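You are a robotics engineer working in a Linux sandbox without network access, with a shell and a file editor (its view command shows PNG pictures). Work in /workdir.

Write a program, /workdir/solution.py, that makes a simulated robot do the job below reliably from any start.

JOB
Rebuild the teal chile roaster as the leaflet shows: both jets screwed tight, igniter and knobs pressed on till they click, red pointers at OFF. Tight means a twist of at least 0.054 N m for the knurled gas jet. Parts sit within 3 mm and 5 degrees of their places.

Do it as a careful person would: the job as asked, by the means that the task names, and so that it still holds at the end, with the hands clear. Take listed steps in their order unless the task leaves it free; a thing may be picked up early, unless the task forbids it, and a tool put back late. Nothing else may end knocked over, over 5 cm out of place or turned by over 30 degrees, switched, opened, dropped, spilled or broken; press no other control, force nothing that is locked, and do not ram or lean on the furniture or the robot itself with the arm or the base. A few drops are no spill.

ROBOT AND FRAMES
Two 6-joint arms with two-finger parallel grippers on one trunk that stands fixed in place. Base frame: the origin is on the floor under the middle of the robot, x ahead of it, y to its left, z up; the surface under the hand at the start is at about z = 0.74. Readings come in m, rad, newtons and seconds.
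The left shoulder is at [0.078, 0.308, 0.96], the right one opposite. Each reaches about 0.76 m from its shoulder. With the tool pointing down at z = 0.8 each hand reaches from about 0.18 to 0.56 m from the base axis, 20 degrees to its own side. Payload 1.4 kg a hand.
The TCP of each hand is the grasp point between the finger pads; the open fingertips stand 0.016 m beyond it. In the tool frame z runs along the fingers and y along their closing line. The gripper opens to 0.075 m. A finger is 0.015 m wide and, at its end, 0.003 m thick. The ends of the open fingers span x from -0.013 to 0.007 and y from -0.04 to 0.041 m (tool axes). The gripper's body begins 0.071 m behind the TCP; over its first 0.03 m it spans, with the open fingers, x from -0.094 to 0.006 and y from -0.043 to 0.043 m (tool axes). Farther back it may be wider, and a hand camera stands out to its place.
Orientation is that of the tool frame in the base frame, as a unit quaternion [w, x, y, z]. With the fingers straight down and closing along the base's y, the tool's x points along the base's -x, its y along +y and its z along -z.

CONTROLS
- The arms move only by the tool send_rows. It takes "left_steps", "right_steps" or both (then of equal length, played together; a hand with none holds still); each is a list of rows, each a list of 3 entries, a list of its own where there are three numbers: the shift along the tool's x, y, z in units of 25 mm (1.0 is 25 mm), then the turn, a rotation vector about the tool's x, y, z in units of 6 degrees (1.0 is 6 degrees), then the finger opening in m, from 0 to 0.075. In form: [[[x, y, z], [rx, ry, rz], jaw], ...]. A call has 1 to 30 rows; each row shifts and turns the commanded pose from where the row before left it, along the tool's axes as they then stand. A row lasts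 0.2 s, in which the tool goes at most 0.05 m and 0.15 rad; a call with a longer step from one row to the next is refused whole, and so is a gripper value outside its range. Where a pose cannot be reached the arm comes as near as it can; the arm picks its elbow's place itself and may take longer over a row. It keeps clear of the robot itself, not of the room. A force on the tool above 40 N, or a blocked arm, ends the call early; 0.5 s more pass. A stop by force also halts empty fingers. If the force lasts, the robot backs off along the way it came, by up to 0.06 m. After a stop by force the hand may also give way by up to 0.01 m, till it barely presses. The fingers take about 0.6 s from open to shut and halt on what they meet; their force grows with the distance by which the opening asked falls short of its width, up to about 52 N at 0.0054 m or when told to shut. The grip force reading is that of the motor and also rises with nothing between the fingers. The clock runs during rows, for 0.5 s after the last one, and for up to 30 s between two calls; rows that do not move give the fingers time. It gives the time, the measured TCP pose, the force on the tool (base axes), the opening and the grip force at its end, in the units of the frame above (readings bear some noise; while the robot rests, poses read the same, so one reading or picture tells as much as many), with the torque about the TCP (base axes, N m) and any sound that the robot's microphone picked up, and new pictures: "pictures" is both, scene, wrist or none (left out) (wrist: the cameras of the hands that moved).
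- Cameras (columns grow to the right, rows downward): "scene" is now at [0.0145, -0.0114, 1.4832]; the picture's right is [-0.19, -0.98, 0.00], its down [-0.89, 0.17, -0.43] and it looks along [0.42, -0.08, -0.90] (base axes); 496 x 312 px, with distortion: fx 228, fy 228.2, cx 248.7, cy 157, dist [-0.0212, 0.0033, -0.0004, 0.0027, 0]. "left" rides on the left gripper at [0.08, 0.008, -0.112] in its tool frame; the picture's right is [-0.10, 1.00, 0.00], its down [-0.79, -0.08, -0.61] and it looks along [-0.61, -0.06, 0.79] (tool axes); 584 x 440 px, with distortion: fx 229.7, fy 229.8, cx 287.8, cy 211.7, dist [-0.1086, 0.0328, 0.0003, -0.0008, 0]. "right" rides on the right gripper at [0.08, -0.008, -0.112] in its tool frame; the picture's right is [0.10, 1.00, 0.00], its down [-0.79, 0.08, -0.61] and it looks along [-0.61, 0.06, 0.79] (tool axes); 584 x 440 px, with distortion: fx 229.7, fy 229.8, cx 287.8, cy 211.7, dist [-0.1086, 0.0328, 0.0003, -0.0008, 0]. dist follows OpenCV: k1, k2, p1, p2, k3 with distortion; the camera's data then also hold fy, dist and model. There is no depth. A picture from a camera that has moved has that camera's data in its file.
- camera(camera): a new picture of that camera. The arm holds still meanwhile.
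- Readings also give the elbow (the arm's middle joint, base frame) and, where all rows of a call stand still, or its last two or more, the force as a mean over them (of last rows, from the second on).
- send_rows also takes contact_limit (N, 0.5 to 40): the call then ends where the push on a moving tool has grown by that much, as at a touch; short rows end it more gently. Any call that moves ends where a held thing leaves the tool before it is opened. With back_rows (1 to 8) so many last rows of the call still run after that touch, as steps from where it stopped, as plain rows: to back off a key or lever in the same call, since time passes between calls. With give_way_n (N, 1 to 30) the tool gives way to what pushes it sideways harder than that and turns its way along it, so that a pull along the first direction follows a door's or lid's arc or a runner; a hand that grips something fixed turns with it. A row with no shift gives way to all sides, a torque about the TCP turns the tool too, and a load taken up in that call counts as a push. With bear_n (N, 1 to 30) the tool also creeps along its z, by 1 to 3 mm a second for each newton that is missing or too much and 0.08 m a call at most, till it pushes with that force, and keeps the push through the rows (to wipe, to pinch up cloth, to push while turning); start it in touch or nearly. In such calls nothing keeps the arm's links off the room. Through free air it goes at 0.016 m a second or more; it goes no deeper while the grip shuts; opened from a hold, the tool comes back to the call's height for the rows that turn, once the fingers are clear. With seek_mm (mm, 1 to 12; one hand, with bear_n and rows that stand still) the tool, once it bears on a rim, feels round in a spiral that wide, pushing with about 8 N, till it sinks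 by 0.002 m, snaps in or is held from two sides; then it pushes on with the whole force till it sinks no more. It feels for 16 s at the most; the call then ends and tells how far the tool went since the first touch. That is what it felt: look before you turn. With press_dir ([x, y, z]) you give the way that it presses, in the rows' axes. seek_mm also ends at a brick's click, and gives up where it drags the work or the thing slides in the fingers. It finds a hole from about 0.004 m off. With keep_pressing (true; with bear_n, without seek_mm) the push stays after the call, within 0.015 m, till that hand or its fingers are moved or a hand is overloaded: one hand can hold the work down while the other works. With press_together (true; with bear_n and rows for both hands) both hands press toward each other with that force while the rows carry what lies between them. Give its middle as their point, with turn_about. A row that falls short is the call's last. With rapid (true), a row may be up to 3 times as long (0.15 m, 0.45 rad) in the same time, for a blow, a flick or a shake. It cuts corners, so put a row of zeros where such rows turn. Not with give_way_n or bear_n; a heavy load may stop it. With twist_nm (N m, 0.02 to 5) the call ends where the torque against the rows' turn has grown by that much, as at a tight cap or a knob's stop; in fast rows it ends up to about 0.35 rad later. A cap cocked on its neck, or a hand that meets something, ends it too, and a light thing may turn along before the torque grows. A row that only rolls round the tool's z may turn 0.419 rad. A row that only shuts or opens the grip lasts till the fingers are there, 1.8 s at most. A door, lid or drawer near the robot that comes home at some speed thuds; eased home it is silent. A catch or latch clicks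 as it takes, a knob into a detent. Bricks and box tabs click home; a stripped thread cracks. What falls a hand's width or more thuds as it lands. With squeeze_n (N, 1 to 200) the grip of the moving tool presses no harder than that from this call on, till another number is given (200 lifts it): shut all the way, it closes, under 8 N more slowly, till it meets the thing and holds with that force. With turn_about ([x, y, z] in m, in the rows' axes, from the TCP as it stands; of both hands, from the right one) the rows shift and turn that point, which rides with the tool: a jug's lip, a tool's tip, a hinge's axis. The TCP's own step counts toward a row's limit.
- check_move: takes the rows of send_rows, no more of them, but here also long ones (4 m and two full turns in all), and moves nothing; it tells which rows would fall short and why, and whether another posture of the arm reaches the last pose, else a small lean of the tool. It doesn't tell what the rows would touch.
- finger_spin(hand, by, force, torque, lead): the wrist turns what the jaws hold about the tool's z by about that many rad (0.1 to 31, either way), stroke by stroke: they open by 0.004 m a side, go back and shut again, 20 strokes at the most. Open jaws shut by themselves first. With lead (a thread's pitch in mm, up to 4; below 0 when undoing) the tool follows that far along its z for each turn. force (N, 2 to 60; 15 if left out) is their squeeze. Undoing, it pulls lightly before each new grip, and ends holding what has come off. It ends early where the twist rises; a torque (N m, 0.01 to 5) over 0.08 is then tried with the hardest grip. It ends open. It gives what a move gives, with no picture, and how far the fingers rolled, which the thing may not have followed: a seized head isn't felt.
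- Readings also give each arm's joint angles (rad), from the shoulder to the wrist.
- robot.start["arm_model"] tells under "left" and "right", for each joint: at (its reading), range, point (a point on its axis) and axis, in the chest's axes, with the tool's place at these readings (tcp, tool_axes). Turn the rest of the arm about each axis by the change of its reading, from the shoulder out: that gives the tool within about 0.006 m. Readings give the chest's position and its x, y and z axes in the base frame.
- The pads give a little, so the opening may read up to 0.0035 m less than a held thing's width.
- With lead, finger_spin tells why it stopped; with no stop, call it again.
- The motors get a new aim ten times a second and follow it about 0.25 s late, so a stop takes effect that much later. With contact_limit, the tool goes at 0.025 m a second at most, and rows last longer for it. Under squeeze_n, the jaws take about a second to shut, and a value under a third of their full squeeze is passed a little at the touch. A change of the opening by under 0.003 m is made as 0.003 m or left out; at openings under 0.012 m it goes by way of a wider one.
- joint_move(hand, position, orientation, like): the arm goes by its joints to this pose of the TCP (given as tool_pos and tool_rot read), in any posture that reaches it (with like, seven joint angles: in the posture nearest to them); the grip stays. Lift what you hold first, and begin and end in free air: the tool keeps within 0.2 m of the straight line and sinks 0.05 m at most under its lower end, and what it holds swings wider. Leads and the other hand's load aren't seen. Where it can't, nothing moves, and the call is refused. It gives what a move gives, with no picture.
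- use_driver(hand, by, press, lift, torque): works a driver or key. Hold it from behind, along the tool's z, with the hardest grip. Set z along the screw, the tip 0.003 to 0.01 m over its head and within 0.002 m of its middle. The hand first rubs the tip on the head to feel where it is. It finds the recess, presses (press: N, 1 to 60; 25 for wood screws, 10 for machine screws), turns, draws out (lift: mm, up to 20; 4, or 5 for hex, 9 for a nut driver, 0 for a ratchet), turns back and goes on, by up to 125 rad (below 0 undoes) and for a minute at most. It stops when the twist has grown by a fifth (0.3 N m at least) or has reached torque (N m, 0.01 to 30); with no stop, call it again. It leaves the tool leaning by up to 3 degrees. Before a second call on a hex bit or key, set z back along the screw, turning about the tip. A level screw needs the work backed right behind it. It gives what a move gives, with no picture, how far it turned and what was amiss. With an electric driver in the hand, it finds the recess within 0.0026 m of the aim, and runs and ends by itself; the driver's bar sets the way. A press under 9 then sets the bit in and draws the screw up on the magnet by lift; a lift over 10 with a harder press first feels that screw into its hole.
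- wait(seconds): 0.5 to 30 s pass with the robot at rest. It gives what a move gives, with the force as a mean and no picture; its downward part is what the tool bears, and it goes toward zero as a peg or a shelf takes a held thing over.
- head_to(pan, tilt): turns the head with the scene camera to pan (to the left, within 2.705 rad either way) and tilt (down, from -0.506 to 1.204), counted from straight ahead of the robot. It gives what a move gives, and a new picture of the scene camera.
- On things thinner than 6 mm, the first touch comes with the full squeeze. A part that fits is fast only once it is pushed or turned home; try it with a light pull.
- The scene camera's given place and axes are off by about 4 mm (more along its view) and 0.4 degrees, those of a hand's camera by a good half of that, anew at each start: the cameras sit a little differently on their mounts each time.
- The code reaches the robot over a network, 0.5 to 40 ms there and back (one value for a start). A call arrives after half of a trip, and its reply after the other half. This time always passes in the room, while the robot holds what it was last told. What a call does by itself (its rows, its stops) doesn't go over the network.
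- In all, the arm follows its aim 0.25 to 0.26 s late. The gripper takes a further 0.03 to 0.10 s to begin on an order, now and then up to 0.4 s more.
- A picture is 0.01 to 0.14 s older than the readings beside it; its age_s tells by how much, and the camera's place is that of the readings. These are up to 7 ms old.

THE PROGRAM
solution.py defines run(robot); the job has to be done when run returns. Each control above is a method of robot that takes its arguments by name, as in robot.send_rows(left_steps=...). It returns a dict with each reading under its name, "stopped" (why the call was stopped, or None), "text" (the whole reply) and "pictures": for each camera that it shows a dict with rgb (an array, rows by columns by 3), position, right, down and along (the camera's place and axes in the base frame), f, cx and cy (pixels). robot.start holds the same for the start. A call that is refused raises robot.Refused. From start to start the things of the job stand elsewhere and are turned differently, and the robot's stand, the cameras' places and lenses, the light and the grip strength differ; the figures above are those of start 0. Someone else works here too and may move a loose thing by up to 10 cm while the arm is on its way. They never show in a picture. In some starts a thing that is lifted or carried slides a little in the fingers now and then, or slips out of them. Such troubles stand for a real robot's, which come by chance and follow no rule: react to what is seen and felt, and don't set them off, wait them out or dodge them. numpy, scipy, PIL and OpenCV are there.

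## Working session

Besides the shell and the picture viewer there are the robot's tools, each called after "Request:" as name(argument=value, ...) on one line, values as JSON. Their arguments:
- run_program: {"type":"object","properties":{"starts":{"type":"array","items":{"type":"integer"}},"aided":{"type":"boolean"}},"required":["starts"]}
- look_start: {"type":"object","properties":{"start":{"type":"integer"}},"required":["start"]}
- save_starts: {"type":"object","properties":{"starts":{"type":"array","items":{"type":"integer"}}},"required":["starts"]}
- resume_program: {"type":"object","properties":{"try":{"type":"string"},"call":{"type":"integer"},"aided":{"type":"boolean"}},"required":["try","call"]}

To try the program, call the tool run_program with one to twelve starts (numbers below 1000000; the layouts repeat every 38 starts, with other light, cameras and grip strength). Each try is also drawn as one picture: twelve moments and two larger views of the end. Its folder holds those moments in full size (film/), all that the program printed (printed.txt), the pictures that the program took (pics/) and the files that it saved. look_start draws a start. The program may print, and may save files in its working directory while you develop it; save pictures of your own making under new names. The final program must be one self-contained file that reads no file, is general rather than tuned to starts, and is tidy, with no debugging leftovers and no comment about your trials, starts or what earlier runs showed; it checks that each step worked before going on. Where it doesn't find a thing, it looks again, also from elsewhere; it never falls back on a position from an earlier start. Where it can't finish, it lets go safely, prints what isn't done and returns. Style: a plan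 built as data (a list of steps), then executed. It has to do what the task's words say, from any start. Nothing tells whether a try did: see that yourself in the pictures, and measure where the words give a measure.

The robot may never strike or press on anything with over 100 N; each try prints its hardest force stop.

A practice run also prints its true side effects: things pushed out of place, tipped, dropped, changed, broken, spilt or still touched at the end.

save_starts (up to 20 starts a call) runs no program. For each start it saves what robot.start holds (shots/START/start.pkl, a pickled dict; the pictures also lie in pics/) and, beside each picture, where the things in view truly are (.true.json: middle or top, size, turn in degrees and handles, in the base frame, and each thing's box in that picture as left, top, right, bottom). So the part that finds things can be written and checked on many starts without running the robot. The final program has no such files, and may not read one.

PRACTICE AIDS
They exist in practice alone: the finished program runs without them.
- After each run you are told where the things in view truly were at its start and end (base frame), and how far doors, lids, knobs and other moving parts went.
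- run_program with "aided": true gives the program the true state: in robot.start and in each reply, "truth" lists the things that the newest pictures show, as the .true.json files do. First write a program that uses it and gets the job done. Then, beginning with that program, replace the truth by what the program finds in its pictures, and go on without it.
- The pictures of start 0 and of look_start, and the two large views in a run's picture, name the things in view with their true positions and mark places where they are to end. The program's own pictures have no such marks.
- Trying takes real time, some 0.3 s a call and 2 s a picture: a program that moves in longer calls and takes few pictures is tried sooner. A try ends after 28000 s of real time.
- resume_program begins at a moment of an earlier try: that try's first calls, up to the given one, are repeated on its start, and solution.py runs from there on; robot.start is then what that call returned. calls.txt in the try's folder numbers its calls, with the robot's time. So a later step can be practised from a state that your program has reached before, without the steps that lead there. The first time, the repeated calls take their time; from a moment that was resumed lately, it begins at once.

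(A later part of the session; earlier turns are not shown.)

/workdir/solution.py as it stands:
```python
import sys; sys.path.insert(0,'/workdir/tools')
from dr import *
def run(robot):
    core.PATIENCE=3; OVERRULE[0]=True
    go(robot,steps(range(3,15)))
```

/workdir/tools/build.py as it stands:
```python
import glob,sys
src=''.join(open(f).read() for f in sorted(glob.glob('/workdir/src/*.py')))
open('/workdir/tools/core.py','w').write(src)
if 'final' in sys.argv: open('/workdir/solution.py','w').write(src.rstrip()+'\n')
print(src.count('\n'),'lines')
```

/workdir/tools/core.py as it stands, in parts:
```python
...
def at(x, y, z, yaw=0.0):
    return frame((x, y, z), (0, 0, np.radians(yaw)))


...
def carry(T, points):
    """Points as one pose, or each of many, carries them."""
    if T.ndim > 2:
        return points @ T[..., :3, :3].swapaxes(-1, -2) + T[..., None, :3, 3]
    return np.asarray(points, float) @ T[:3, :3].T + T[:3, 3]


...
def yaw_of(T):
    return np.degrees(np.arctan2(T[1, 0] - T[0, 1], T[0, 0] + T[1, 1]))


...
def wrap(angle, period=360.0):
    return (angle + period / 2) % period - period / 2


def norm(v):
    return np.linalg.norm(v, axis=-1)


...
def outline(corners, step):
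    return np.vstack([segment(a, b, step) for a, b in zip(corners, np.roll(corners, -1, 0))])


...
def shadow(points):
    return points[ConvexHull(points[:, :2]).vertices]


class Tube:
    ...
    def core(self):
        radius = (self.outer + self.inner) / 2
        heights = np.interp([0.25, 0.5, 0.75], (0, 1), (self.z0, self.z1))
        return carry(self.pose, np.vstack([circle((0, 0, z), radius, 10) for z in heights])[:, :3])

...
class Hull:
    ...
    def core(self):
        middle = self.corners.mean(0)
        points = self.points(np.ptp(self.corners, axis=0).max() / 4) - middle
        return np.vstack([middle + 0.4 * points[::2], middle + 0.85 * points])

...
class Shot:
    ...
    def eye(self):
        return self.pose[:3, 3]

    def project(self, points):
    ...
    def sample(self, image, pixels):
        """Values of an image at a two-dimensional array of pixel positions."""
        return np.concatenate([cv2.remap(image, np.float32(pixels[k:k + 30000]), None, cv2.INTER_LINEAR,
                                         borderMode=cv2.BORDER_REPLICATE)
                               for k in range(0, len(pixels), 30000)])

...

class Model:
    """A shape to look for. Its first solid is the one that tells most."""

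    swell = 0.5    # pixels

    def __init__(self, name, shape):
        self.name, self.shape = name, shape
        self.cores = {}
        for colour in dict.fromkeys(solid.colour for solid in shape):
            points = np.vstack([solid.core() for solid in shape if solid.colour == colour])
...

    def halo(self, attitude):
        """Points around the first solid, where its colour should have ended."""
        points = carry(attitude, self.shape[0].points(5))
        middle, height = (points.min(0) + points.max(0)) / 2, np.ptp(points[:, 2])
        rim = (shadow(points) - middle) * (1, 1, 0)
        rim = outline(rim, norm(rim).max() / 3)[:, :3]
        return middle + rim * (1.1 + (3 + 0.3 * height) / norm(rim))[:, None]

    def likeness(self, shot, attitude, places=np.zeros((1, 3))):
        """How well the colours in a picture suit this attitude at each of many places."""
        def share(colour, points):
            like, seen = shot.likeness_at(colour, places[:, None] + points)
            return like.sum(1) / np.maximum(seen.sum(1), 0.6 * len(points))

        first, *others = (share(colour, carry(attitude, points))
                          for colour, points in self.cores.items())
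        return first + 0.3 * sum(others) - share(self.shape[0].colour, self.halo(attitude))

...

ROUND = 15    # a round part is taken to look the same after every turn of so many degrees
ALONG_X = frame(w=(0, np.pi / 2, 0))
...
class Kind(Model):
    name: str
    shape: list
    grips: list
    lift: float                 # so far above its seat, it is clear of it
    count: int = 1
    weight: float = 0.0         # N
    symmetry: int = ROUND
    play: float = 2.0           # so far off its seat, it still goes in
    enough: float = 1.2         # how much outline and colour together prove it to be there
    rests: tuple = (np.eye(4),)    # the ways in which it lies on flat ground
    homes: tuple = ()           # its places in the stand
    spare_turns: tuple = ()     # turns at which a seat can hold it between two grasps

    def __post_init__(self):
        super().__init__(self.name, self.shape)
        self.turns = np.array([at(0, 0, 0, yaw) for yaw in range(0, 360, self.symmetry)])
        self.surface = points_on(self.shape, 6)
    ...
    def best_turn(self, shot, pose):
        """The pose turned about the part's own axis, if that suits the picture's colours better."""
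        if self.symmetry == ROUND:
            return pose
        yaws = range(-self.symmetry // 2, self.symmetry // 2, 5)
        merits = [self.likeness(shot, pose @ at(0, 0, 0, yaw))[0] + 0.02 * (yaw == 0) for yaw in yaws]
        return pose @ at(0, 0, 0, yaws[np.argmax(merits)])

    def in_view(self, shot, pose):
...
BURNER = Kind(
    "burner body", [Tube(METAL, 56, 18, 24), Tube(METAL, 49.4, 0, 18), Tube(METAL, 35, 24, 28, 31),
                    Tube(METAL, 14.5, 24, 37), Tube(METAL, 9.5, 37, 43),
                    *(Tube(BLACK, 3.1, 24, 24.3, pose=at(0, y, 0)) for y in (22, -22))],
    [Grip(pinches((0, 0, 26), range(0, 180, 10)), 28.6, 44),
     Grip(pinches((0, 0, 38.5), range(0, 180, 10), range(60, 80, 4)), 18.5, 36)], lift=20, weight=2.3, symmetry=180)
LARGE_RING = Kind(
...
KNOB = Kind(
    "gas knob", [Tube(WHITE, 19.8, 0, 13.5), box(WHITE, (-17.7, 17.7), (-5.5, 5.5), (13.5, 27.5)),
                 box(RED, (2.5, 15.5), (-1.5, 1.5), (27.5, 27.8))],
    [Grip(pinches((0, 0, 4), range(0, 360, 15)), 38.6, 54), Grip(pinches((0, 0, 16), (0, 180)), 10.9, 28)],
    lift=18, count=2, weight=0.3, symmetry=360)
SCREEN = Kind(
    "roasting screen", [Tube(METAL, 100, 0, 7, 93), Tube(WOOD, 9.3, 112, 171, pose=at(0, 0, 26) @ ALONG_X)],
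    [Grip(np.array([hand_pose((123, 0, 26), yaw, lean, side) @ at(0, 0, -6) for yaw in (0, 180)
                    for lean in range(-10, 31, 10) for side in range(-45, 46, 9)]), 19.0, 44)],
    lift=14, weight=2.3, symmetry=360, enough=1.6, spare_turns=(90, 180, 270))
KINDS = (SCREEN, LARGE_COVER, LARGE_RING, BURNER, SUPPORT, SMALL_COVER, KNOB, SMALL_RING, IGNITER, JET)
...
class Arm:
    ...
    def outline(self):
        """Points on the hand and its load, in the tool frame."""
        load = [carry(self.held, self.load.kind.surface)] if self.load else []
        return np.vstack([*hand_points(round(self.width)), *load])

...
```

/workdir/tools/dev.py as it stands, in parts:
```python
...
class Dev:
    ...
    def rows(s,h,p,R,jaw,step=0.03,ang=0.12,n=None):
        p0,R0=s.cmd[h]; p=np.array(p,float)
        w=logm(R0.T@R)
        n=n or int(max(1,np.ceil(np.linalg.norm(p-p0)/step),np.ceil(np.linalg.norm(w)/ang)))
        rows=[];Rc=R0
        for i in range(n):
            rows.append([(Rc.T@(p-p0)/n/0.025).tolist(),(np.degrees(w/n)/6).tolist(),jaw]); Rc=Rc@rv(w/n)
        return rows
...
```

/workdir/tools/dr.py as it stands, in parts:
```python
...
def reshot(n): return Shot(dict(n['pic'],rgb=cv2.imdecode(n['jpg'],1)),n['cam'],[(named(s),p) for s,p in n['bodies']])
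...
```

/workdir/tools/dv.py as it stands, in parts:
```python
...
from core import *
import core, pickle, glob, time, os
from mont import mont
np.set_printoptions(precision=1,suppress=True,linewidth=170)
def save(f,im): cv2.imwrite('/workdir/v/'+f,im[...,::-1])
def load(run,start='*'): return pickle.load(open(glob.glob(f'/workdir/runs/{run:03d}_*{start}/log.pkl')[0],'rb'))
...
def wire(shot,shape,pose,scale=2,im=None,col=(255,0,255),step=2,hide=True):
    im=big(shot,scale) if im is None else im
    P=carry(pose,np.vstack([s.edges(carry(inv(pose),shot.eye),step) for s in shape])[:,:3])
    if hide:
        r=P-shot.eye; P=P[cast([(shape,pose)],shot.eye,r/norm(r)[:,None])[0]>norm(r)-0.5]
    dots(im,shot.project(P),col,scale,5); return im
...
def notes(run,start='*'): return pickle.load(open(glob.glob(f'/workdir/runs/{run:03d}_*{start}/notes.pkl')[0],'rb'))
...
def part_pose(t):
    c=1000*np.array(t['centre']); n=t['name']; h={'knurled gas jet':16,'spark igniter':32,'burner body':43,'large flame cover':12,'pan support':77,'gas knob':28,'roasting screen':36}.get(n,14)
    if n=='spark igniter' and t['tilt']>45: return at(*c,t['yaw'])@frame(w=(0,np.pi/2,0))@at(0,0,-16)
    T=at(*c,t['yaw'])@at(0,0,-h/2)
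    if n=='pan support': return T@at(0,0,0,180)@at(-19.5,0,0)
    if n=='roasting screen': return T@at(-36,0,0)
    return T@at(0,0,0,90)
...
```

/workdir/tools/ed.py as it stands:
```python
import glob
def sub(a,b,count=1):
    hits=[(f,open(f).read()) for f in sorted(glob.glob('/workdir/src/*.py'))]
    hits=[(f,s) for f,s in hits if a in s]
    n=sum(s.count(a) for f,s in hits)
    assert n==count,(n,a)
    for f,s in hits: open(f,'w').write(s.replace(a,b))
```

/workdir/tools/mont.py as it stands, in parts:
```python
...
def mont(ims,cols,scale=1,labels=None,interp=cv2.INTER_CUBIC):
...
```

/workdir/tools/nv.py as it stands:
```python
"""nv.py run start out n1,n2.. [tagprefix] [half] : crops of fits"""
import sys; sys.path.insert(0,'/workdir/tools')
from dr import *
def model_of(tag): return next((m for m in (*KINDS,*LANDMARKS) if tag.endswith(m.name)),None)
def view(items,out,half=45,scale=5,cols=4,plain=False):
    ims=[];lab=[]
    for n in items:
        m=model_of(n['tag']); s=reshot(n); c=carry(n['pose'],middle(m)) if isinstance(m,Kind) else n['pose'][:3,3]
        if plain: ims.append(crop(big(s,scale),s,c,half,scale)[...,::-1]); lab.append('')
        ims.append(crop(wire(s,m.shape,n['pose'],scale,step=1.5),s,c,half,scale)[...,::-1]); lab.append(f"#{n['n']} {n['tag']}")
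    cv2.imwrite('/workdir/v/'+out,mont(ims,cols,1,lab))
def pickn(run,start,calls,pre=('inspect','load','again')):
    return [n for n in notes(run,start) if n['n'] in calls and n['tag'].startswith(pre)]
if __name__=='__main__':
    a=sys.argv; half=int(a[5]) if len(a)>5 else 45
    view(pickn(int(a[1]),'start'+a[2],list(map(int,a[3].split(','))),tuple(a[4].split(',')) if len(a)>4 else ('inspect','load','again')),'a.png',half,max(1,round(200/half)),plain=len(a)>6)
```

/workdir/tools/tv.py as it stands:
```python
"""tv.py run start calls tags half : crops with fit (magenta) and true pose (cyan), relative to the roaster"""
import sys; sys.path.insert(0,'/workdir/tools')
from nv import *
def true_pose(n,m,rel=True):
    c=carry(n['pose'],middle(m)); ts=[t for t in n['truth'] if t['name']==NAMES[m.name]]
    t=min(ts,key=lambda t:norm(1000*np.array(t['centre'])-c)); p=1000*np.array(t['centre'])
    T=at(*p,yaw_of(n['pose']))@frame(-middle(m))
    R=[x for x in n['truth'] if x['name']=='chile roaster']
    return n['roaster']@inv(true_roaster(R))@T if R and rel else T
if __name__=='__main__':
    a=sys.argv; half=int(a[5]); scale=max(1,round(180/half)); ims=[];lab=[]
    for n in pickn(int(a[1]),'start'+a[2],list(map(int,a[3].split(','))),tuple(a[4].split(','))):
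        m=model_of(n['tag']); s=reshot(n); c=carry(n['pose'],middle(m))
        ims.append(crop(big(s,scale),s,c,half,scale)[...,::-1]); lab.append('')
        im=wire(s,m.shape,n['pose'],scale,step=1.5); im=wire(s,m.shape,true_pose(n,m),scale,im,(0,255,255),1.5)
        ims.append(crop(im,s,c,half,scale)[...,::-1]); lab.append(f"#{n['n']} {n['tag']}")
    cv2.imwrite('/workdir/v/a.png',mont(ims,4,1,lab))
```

```bash
cd /workdir; python tools/lg.py 38 7 1 201 262 | cut -c1-230 | grep -v 'sight'; python tools/lg.py 38 23 1 115 135 | cut -c1-230 | grep -v sight; python tools/lg.py 38 31 1 850 880 | cut -c1-230 | grep -v sight; grep -c 'held thing' runs/03[5-8]_start*/log.txt | grep -v ':0'
```

```text
##### 038_start7
#201 inspect large flame ring s0.95 n166 | err [ 2.1 1.5 -0.4] rel [ 0.1 0.1 -0.4] true [ 2.6 0.6 24. ] tilt 0
#201 confirm [ 2.7 0.7 -0.4] 0.52 0.20
#201 verdict False True [2.7 0.6 0. ] 0
#201 ===== seat_part set on the large flame cover real 513 cpu 20
#204 again gas jet s0.35 n8 | err [ 1.7 -0.7 0. ] tilt 0
#204 again gas knob s0.87 n45 | err [3. 2.1 0. ] tilt 0 dyaw -1.4
#207 again igniter s0.75 n18 | err [ 2.9 -3.3 0. ] tilt 0
#207 again gas jet s0.75 n18 | err [ 3.1 -2.2 -0. ] tilt 0
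#210 again gas jet s0.75 n16 | err [-0.6 -4. -0. ] tilt 0
#213 again gas knob s0.61 n50 | err [3.8 5. 0.1] tilt 8 dyaw 42.2
#213 again gas knob s0.84 n76 | err [ 4.1 3.3 -0. ] tilt 0 dyaw 0.3
#213 again small flame ring s0.70 n65 | err [ 3.7 1.2 -0.2] tilt 0
#216 again gas knob s0.68 n62 | err [3.3 4.4 0.4] tilt 8 dyaw -2.0
#220 again roasting screen s0.58 n318 | err [17.3 0.5 0.7] tilt 0 dyaw 24.7
#220 again pan support s0.99 n75 | err [ 1.3 -3.9 -0. ] tilt 0 dyaw 0.4
#220 again pan support s1.00 n101 | err [ 1.3 -3.9 -0.3] tilt 0 dyaw 0.6
#220 again pan support s0.70 n32 | err [ -5.3 -18.4 1.7] tilt 0 dyaw -37.4
#220 again igniter s0.67 n27 | err [ 1.7 -3.1 -0. ] tilt 0
#220 again gas jet s0.60 n19 | err [ 2.2 -8.3 -0. ] tilt 0
#220 again gas jet s0.45 n11 | err [ 1.1 -8.8 -0. ] tilt 0
#223 again igniter s0.67 n21 | err [ 0.6 -3. -0. ] tilt 0
#223 again gas jet s0.40 n16 | err [-1. -3.1 -0. ] tilt 0
#227 again small flame cover s0.76 n33 | err [ 1.6 -4.1 0.3] tilt 0
#230 again small flame cover s0.97 n34 | err [ 4.2 0.9 -0.1] tilt 0
#230 again gas knob s0.51 n47 | err [3.4 3.3 0.6] tilt 8 dyaw 37.1
#230 again small flame ring s0.68 n88 | err [ 4. 1.1 -0.4] tilt 0
#233 again gas knob s0.96 n55 | err [ 4.6 3.7 -0. ] tilt 8 dyaw -0.2
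#233 route 0.00 left (504.6 438.1 746.0 | yaw -0.0 tilt 0.0) (466.4 414.3 765.0 | yaw -90.0 tilt 0.0)
#236 again large flame cover s0.58 n339 | err [4.7 2.9 0.5] tilt 0
#241 gripped 30.40 30.20 (0.5 0.9 0.3 | 0.4 -0.1 0.2)
#243 ** send_rows stopped in row 10 (left hand): the held thing left the tool; the commanded pose is now the measured one
#243 TROUBLE the left arm stopped: stopped in row 10 (left hand): the held thing left the tool; the commanded pose is now the measured one
#249 again small flame cover s0.89 n45 | err [ 4.5 2.1 -0. ] tilt 0
#249 again gas knob s0.68 n79 | err [3.7 3.1 0.1] tilt 0 dyaw 12.7
#249 again small flame ring s0.71 n61 | err [ 4.5 2. -0.2] tilt 0
#249 route 0.20 left (494.5 273.9 746.0 | yaw -0.0 tilt 0.0) (484.3 317.8 765.0 | yaw 0.0 tilt 0.0)
#252 again large flame cover s0.30 n233 | err [ 9.5 1.7 -7.5] tilt 11
#252 TROUBLE the large flame cover is not where it was
#257 again small flame cover s0.86 n50 | err [ 3. 2. -0.1] tilt 0
#257 again gas knob s0.07 n77 | err [69.8 16.6 0. ] tilt 0 dyaw 41.0
#257 again gas knob s0.48 n89 | err [3.4 2.8 0.1] tilt 0 dyaw 17.8
#257 again small flame ring s0.66 n73 | err [ 2.9 2.1 -0.4] tilt 0
#257 route 0.00 left (485.1 274.1 746.0 | yaw -0.0 tilt 0.0) (475.0 318.0 765.0 | yaw 180.0 tilt 0.0)
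#260 again large flame cover s0.26 n328 | err [-1.9 0.5 -6.3] tilt 11
#260 TROUBLE the large flame cover is not where it was
#260 TROUBLE GIVEN UP the large flame cover is not where it was
#260 ===== stand_back real 650 cpu 45
#261 ===== seat_part set on the small flame ring real 652 cpu 45
#261 route 9.41 left (582.9 235.1 746.0 | yaw 0.0 tilt 0.0) (579.1 236.1 767.2 | yaw -15.0 tilt 25.0)
##### 038_start23
#115 ===== seat_part set on the large flame ring real 266 cpu 20
#115 route 22.66 left (699.8 264.9 746.0 | yaw -0.1 tilt 0.0) (680.2 221.9 767.4 | yaw -15.1 tilt 45.0)
#118 again large flame ring s0.94 n307 | err [2.9 5. 0.9] tilt 0
#125 gripped 20.00 19.20 (-1.6 0.8 -2.7 | 0.3 -0.2 -0.2)
#126 ** send_rows stopped in row 5 (left hand): the held thing left the tool; the commanded pose is now the measured one
#126 TROUBLE the left arm stopped: stopped in row 5 (left hand): the held thing left the tool; the commanded pose is now the measured one
#132 again large flame cover s0.68 n275 | err [0.9 3.9 0.8] tilt 0
#132 again small flame ring s0.84 n38 | err [ 1.7 5.5 -0.5] tilt 0
#132 route 23.04 left (700.1 262.3 746.0 | yaw -0.2 tilt 0.0) (680.3 219.4 767.4 | yaw -15.2 tilt 45.0)
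#135 again large flame ring s0.95 n327 | err [2.8 5.1 0.6] tilt 0
##### 038_start31
#853 ===== seat_part lay the screen on the supports real 3098 cpu 108
#853 route 10.12 right (622.8 -264.9 740.0 | yaw -90.1 tilt 0.0) (619.9 -387.9 771.3 | yaw -90.1 tilt 27.0)
#857 again roasting screen s0.62 n207 | err [ 1. -0.9 0.3] tilt 0 dyaw -0.8
#862 gripped 19.20 19.00 (-0.0 -0.5 0.6 | -0.1 0.1 -0.2)
#863 ** send_rows stopped in row 4 (right hand): the held thing left the tool; the commanded pose is now the measured one
#863 TROUBLE the right arm stopped: stopped in row 4 (right hand): the held thing left the tool; the commanded pose is now the measured one
#864 ** send_rows stopped in row 2 (right hand): the held thing left the tool; the commanded pose is now the measured one
#864 TROUBLE the right arm stopped: stopped in row 2 (right hand): the held thing left the tool; the commanded pose is now the measured one
#870 again igniter s0.72 n18 | err [-0.4 -0.4 -0. ] tilt 90
#870 route 10.13 right (630.9 -269.4 740.0 | yaw -88.7 tilt 0.0) (631.0 -392.5 771.3 | yaw -88.7 tilt 27.0)
#873 again roasting screen s0.66 n191 | err [ 1.7 -1.1 1.3] tilt 0 dyaw -0.7
#878 gripped 19.20 19.00 (-0.6 0.1 -0.8 | -0.1 0.1 -0.1)
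runs/035_start12/log.txt:10
runs/038_start23/log.txt:2
runs/038_start31/log.txt:4
runs/038_start7/log.txt:2
```

```bash
cd /workdir; for s in 0 2 22 23 31 5 7 9; do grep -E -B6 'load roasting' runs/038_start$s/log.txt | grep -E 'route|gripped|load roast' | head -3 | sed -E "s/^/$s /; s/ t[0-9]+//; s/load roasting screen \([^)]*\)/load/; s/  +/ /g" | cut -c1-170; grep -E 'route' runs/038_start$s/log.txt | grep -E '\| yaw [-0-9.]+ tilt 0.0\) \(.* 77[0-9]\.' | head -1 | cut -c1-150;  done; python - <<'E'
import pickle
for s in (0,2,22,31,9,7):
    L=pickle.load(open(f'/workdir/runs/038_start{s}/log.pkl','rb'))
    print(s,max(r.get('right_grip_force',0) for n,k,r in L),max(r.get('left_grip_force',0) for n,k,r in L))
E
```

```text
0 #1017 gripped 19.20 19.00 (2.0 0.2 1.0 | -0.2 -0.3 0.2)
0 #1021 load s0.62 n135 (2.0 1.4 -9.2 | -0.1 -4.4 -0.5) | err [-4.3 0.9 8.3] rel [-5.4 -3.8 8.3] true [ 0.6 -33.5 88. ] tilt 1 dyaw 2.5
0 #1029 load s0.61 n131 (0.2 0.5 0.8 | -0.2 0.3 -0.2) | err [-3. 1.3 5.8] rel [-4.2 -3.1 5.8] true [ 4.6 -34. 86. ] tilt 2 dyaw 1.6
#1008 t2121 route 15.21 right (670.7 -325.3 740.0 | yaw -88.6 tilt 0.0) (670.3 -447.3 770.8 | yaw -118.7 tilt 37.2)
2 #1113 gripped 19.30 19.00 (0.6 -0.5 0.0 | 0.1 0.0 -0.0)
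2 #1117 load s0.64 n214 (1.0 2.4 6.1 | -0.5 2.8 -0.8) | err [ 2.2 -0.5 1. ] rel [ 0.1 -2.5 1. ] true [ 1.4 -27.7 89. ] tilt 3 dyaw -0.7
2 #1124 load s0.70 n220 (2.4 0.2 7.1 | -2.7 3.4 0.7) | err [ 2.5 -0.5 1.7] rel [ 0.6 -2.6 1.7] true [ 3. -33.8 86. ] tilt 4 dyaw 0.2
#1104 t2229 route 10.13 right (624.5 -265.6 740.0 | yaw -89.9 tilt 0.0) (621.9 -388.6 771.3 | yaw -89.9 tilt 27.0)
22 #772 gripped 19.10 19.00 (0.0 0.3 1.1 | -0.1 0.2 0.1)
22 #776 load s0.56 n175 (2.9 -1.2 8.9 | -0.4 4.1 0.6) | err [-0.6 1.5 2.8] rel [0.6 0.1 2.8] true [ 3.7 -34.2 89. ] tilt 2 dyaw -1.1
22 #784 load s0.63 n193 (2.4 1.5 4.7 | 0.9 2.0 -0.7) | err [-1.3 -0.3 1.8] rel [-0.1 -1.8 1.8] true [ 1.8 -35.4 87. ] tilt 2 dyaw 0.0
#764 t1707 route 15.15 right (674.2 -313.4 740.0 | yaw -89.3 tilt 0.0) (672.1 -436.4 770.9 | yaw -89.3 tilt 36.0)
23 #1068 gripped 18.80 19.00 (3.7 -2.1 2.9 | -0.1 -0.7 -0.0)
23 #1073 load s0.63 n612 (4.2 -0.6 0.4 | 0.3 -0.1 -0.5) | err [ 0.7 -6.4 2.5] rel [-1.3 6.4 2.5] true [ 0.3 -41. 91. ] tilt 2 dyaw -0.0
#966 t2112 route 15.00 right (389.3 185.7 740.0 | yaw -134.0 tilt 0.0) (384.5 180.8 772.4 | yaw 46.0 tilt 40.0)
31 #878 gripped 19.20 19.00 (-0.6 0.1 -0.8 | -0.1 0.1 -0.1)
31 #882 load s0.39 n191 (-2.0 -1.4 6.9 | -0.6 3.3 0.6) | err [-1.1 5.9 10.1] rel [-1.3 3.4 10.1] true [ 6.2 -35.7 81. ] tilt 9 dyaw 1.5
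31 #887 load s0.34 n197 (-1.4 -3.2 3.3 | -0.3 1.5 1.4) | err [-0.6 4.1 13.4] rel [-1. 1.7 13.4] true [ 6.3 -34.7 80. ] tilt 9 dyaw 1.7
#783 t1697 route 4.77 left (445.4 189.8 746.0 | yaw -156.4 tilt 0.0) (444.7 189.6 778.9 | yaw 23.6 tilt 10.0)
5 #591 gripped 19.20 19.00 (5.3 0.5 4.9 | -0.3 -1.5 0.1)
5 #595 load s0.53 n200 (3.4 2.0 5.2 | 1.5 1.9 -1.4) | err [-2. -2.1 2.7] rel [-1.3 -2.1 2.7] true [ 3.3 -36.6 84. ] tilt 1 dyaw -0.7
5 #603 load s0.56 n198 (1.4 0.2 0.8 | -2.6 0.5 0.5) | err [-2.2 -3.3 3.2] rel [-1.4 -3.4 3.2] true [ 2. -33.7 88. ] tilt 3 dyaw -0.1
#581 t1176 route 13.74 right (668.7 -278.4 740.0 | yaw -91.3 tilt 0.0) (662.4 -401.3 770.9 | yaw -91.3 tilt 36.0)
7 #641 gripped 19.10 19.00 (-0.8 -0.8 -1.4 | -0.1 -0.1 -0.1)
7 #645 load s0.61 n180 (0.7 -0.9 9.8 | -0.9 4.9 0.4) | err [ 2.4 -0.8 3. ] rel [-0.4 -1.6 3. ] true [ 5.4 -37.1 85. ] tilt 5 dyaw -1.7
#531 t1080 route 0.00 left (435.3 251.9 740.0 | yaw 99.8 tilt 0.0) (435.1 253.4 772.0 | yaw 0.0 tilt 0.0)
9 #790 gripped 19.10 19.00 (-0.5 0.9 0.5 | 0.2 0.3 -0.0)
9 #795 load s0.47 n637 (1.2 -2.3 2.0 | -2.5 -0.5 -0.3) | err [ 0.9 -2.6 -0.5] rel [-2.8 1.8 -0.5] true [ -2.7 -42.8 89. ] tilt 1 dyaw 1.2
9 #836 gripped 19.10 19.00 (0.4 0.3 -0.3 | 0.3 -0.1 0.3)
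#780 t1732 route 44.75 right (623.8 -288.9 740.0 | yaw -93.1 tilt 0.0) (615.6 -408.6 770.9 | yaw -32.0 tilt 34.5)
0 52.8 52.7
2 56.8 56.8
22 55.9 55.9
31 57.8 57.7
9 56.7 56.7
7 55.7 55.9
```

```bash
cd /workdir; cat > /tmp/v1.py <<'E'
import sys; sys.path.insert(0,'/workdir/tools')
from nv import *
items=pickn(38,'start31',[857,882])+pickn(38,'start2',[1117])+pickn(38,'start9',[795,852,855])
ims=[wire(reshot(n),SCREEN.shape,n['pose'],1,step=3)[...,::-1] for n in items if n['tag'].endswith('screen')]
cv2.imwrite('/workdir/v/a.png',mont(ims,3,1,[f"#{n['n']} {n['tag']}" for n in items if n['tag'].endswith('screen')]))
E
python /tmp/v1.py
```

```text
(no output)
```

View /workdir/v/a.png

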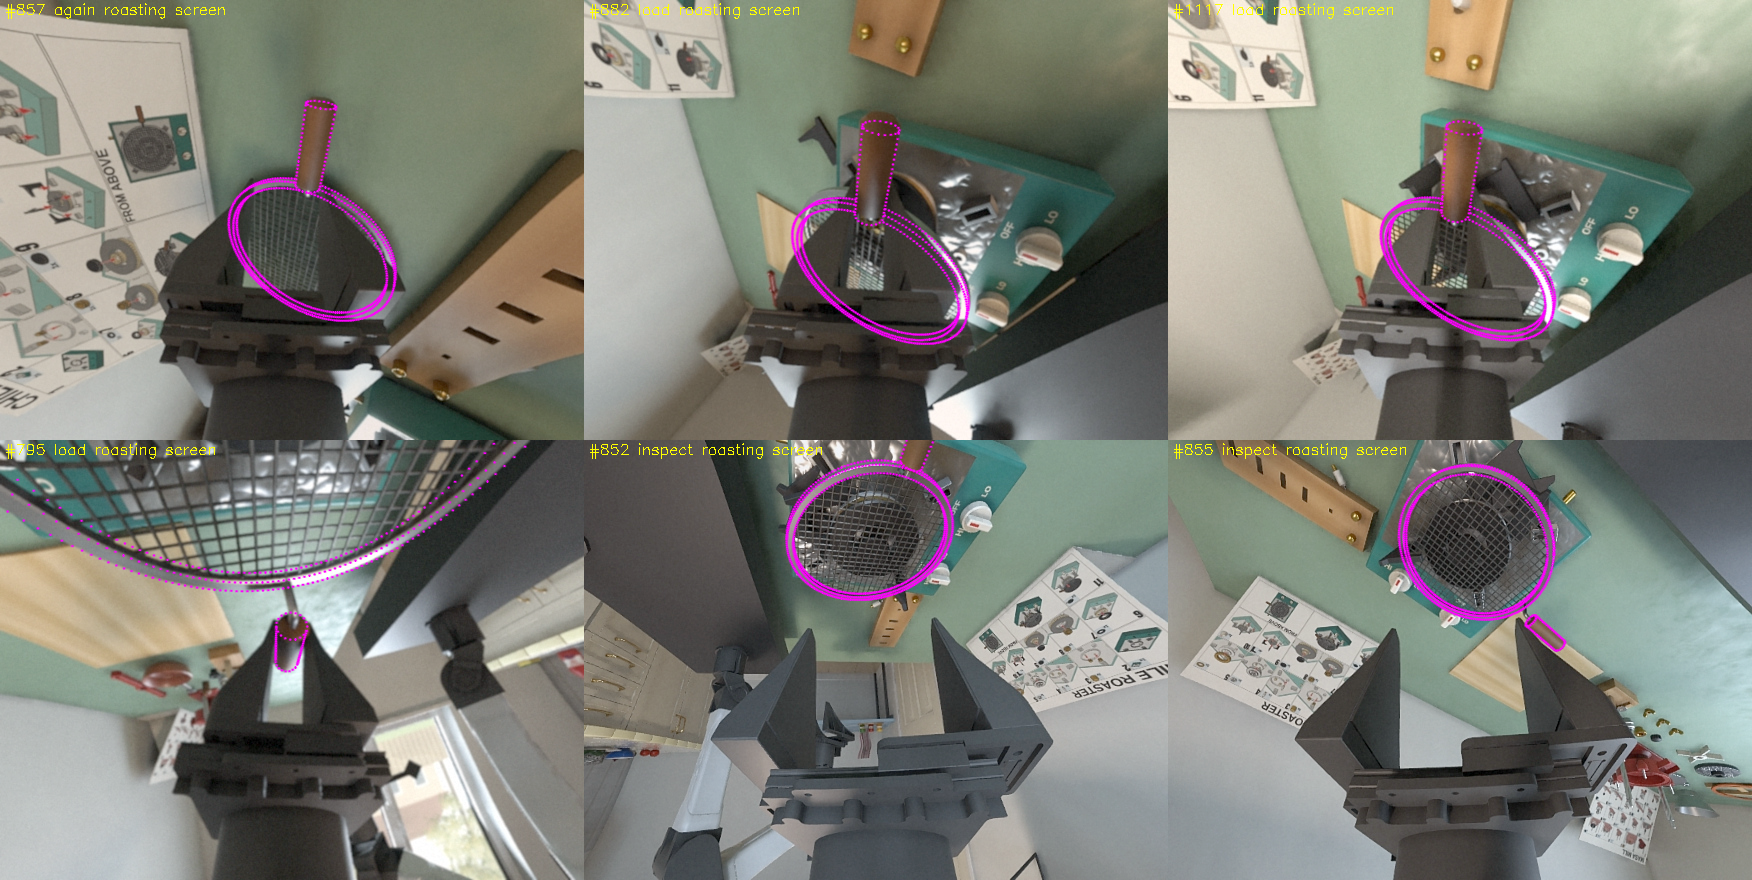

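```bash
cd /workdir/tools; python - <<'E'
from ed import sub
sub('''    def halo(self, attitude):
        """Points around the first solid, where its colour should have ended."""
        points = carry(attitude, self.shape[0].points(5))
        middle, height = (points.min(0) + points.max(0)) / 2, np.ptp(points[:, 2])
        rim = (shadow(points) - middle) * (1, 1, 0)
        rim = outline(rim, norm(rim).max() / 3)[:, :3]
        return middle + rim * (1.1 + (3 + 0.3 * height) / norm(rim))[:, None]

''','')
sub('''share(self.shape[0].colour, self.halo(attitude))''','''share(self.shape[0].colour, halo(self.shape[0], attitude))''')
sub('''class Model:
''','''def halo(solid, attitude=np.eye(4)):
    """Points around a solid, where its colour should have ended."""
    points = carry(attitude, solid.points(5))
    low, size = points.min(0), np.ptp(points, axis=0)
    rim = outline(shadow(points) * (1, 1, 0), size.max() / 6)
    margin = 3 + 0.3 * size[2] + 0.05 * size[:2].min()
    return rim[:, :3] + margin * np.cross(rim[:, 3:], (0, 0, 1)) + (0, 0, low[2] + size[2] / 2)


class Model:
''')
sub('''        """The pose turned about the part's own axis, if that suits the picture's colours better."""
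        if self.symmetry == ROUND:
            return pose
        yaws = range(-self.symmetry // 2, self.symmetry // 2, 5)
        merits = [self.likeness(shot, pose @ at(0, 0, 0, yaw))[0] + 0.02 * (yaw == 0) for yaw in yaws]
        return pose @ at(0, 0, 0, yaws[np.argmax(merits)])
''','''        """The pose turned about the part's own axis to where its marks stand out, if they do."""
        poses = pose @ np.array([at(0, 0, 0, yaw) for yaw in np.arange(-0.5, 0.5, 1 / 180) * self.symmetry])
        contrast = np.zeros(len(poses))
        for mark in self.shape[len(self.shape) - self.marks:]:
            inside, around = (shot.sample(shot.bands, shot.project(carry(poses, points)))[..., mark.colour]
                              for points in (mark.core(), halo(mark)))
            contrast += np.maximum(0, inside.mean(1) - np.percentile(around, PCT, axis=1))
        core.LAST = contrast
        return poses[contrast.argmax()] if contrast.max() > THR else pose
''')
sub('''    symmetry: int = ROUND
''','''    symmetry: int = ROUND
    marks: int = 0              # so many of its last solids tell how it is turned
''')
sub("lift=20, weight=2.3, symmetry=180)","lift=20, weight=2.3, symmetry=180, marks=2)")
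sub("lift=18, count=2, weight=0.3, symmetry=360)","lift=18, count=2, weight=0.3, symmetry=360, marks=1)")
sub("symmetry=360, enough=1.6,","symmetry=360, marks=1, enough=1.6,")
sub('''ROUND = 15 ''','''import core
PCT, THR = 80, 0.05
ROUND = 15 ''')
E
python build.py; cat > t_yaw.py <<'E'
import sys; sys.path.insert(0,'/workdir/tools')
from dims import *
def items(name,runs):
    out=[]
    for r in runs:
        for f in sorted(glob.glob(f'/workdir/runs/{r:03d}_start*/notes.pkl')):
            got=0
            for n in pickle.load(open(f,'rb')):
                if n['tag'] in('again '+name,'stock '+name):
                    m=model_of(n['tag']); ts=[t for t in n['truth'] if t['name']==NAMES[m.name]]
                    if not ts: continue
                    t=min(ts,key=lambda t:norm((part_pose(t)-n['pose'])[:3,3])); T=part_pose(t)
                    if norm((T-n['pose'])[:3,3])<12 and t['tilt']<16 and got<7: out.append((n,T,f.split('/')[-2]+'#%d'%n['n'])); got+=1
    return out
if __name__=='__main__':
  for k in (BURNER,KNOB,SCREEN):
    D=items(k.name,[38]); print(k.name,len(D)); rows={p:[] for p in (50,65,80)}
    for n,T,tag in D:
        s=reshot(n)
        for p in rows:
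            core.PCT=p; core.THR=-1; k.best_turn(s,n['pose']); c=core.LAST
            e=abs(wrap(yaw_of(n['pose'])+np.arange(-0.5,0.5,1/180)*k.symmetry-yaw_of(T),360 if k is SCREEN else 180))
            rows[p].append((c[e<8].max(),c[e>25].max(),e[c.argmax()],tag))
    for p,r in rows.items():
        a=np.array([x[:3] for x in r]); print(p,'true',np.percentile(a[:,0],[0,5,15,50]).round(2).tolist(),'false',np.percentile(a[:,1],[50,85,95,100]).round(2).tolist(),'err',np.percentile(a[:,2],[50,85]).round(1).tolist(),['%s %.2f %.2f'%(x[3][4:],x[0],x[1]) for x in r if x[2]>12][:8])
E
time python t_yaw.py
```

```text
1968 lines
burner body 50
50 true [0.04, 0.15, 0.65, 1.16] false [0.05, 0.19, 0.32, 0.5] err [0.6, 1.5] ['start0#139 0.04 0.20', 'start23#114 0.11 0.24']
65 true [0.0, 0.05, 0.63, 1.09] false [0.02, 0.14, 0.19, 0.26] err [0.4, 1.4] ['start0#134 0.08 0.17', 'start0#139 0.00 0.12', 'start0#144 0.03 0.12', 'start23#104 0.01 0.02']
80 true [0.0, 0.0, 0.63, 0.99] false [0.01, 0.08, 0.12, 0.16] err [0.6, 2.3] ['start0#134 0.00 0.14', 'start0#139 0.00 0.06', 'start0#144 0.00 0.07', 'start23#114 0.02 0.03']
gas knob 69
50 true [0.02, 0.05, 0.12, 0.26] false [0.05, 0.09, 0.17, 0.28] err [4.8, 6.8] ['start0#128 0.04 0.03', 'start2#123 0.02 0.21', 'start22#102 0.06 0.11', 'start3#124 0.25 0.28', 'start3#124 0.25 0.27', 'start7#130 0.05 0.23', 'start7#213 0.07 0.10']
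65 true [0.0, 0.03, 0.12, 0.25] false [0.01, 0.04, 0.16, 0.25] err [4.7, 8.0] ['start0#128 0.03 0.02', 'start0#353 0.08 0.01', 'start2#123 0.01 0.20', 'start22#102 0.04 0.11', 'start3#124 0.23 0.25', 'start3#124 0.23 0.23', 'start7#130 0.00 0.22', 'start7#213 0.04 0.08']
80 true [0.0, 0.02, 0.11, 0.25] false [0.0, 0.01, 0.09, 0.2] err [4.4, 8.6] ['start0#128 0.03 0.01', 'start2#123 0.00 0.19', 'start22#102 0.00 0.09', 'start22#461 0.02 0.00', 'start3#124 0.19 0.11', 'start3#124 0.20 0.08', 'start7#130 0.00 0.20', 'start7#213 0.02 0.06']
roasting screen 61
50 true [0.0, 0.01, 0.08, 0.5] false [0.14, 0.19, 0.23, 0.33] err [0.8, 83.1] ['start0#124 0.08 0.16', 'start0#703 0.00 0.14', 'start13#107 0.02 0.11', 'start2#116 0.01 0.14', 'start2#641 0.15 0.16', 'start2#653 0.10 0.19', 'start23#351 0.12 0.14', 'start23#411 0.13 0.13']
65 true [0.0, 0.0, 0.06, 0.49] false [0.07, 0.13, 0.16, 0.22] err [0.8, 9.8] ['start0#703 0.00 0.10', 'start13#107 0.00 0.03', 'start2#116 0.00 0.09', 'start2#653 0.05 0.16', 'start5#121 0.07 0.08', 'start7#220 0.00 0.07', 'start9#68 0.00 0.06', 'start9#129 0.00 0.11']
80 true [0.0, 0.0, 0.04, 0.47] false [0.02, 0.04, 0.06, 0.21] err [0.8, 2.7] ['start0#703 0.00 0.00', 'start13#107 0.00 0.02', 'start2#116 0.00 0.01', 'start7#220 0.00 0.00', 'start9#68 0.00 0.01', 'start9#129 0.00 0.03', 'start9#140 0.00 0.00', 'start9#589 0.00 0.00']
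real	0m4.628s
user	0m4.531s
sys	0m0.244s
```

```bash
cd /workdir; ls; wc -l src/*; ls tools; cat solution.py
```

```text
pics
runs
shots
solution.py
src
src_old
start0
tools
v
    4 src/05_dev.py
   84 src/10_geometry.py
   45 src/20_arm.py
  174 src/30_solids.py
  198 src/40_vision.py
   80 src/50_roaster.py
   59 src/51_hand.py
   87 src/52_models.py
  140 src/54_parts.py
   87 src/60_calibration.py
  167 src/70_arm.py
  300 src/80_bench.py
  112 src/82_route.py
  323 src/84_skills.py
   31 src/90_plan.py
   77 src/95_run.py
 1968 total
__pycache__
b32_1.pkl
b32_11.pkl
b32_12.pkl
b32_17.pkl
b32_4.pkl
b32_6.pkl
b32_7.pkl
b32_9.pkl
build.py
bundle.py
bundle2.py
core.py
d32.pkl
dev.py
dims.py
dr.py
dv.py
ed.py
eng.py
err1.py
err2.py
fake.py
fing.py
geo1.pkl
geo1.py
geo2.pkl
geo2.py
hier.py
lg.py
mkset.py
mont.py
nv.py
pr.sh
set32.pkl
sw33_1.pkl
sw33_6.pkl
sweep.py
t_det.py
t_insp.py
t_over.py
t_yaw.py
tv.py
vis.py
import sys; sys.path.insert(0,'/workdir/tools')
from dr import *
def run(robot):
    core.PATIENCE=3; OVERRULE[0]=True
    go(robot,steps(range(3,15)))
```

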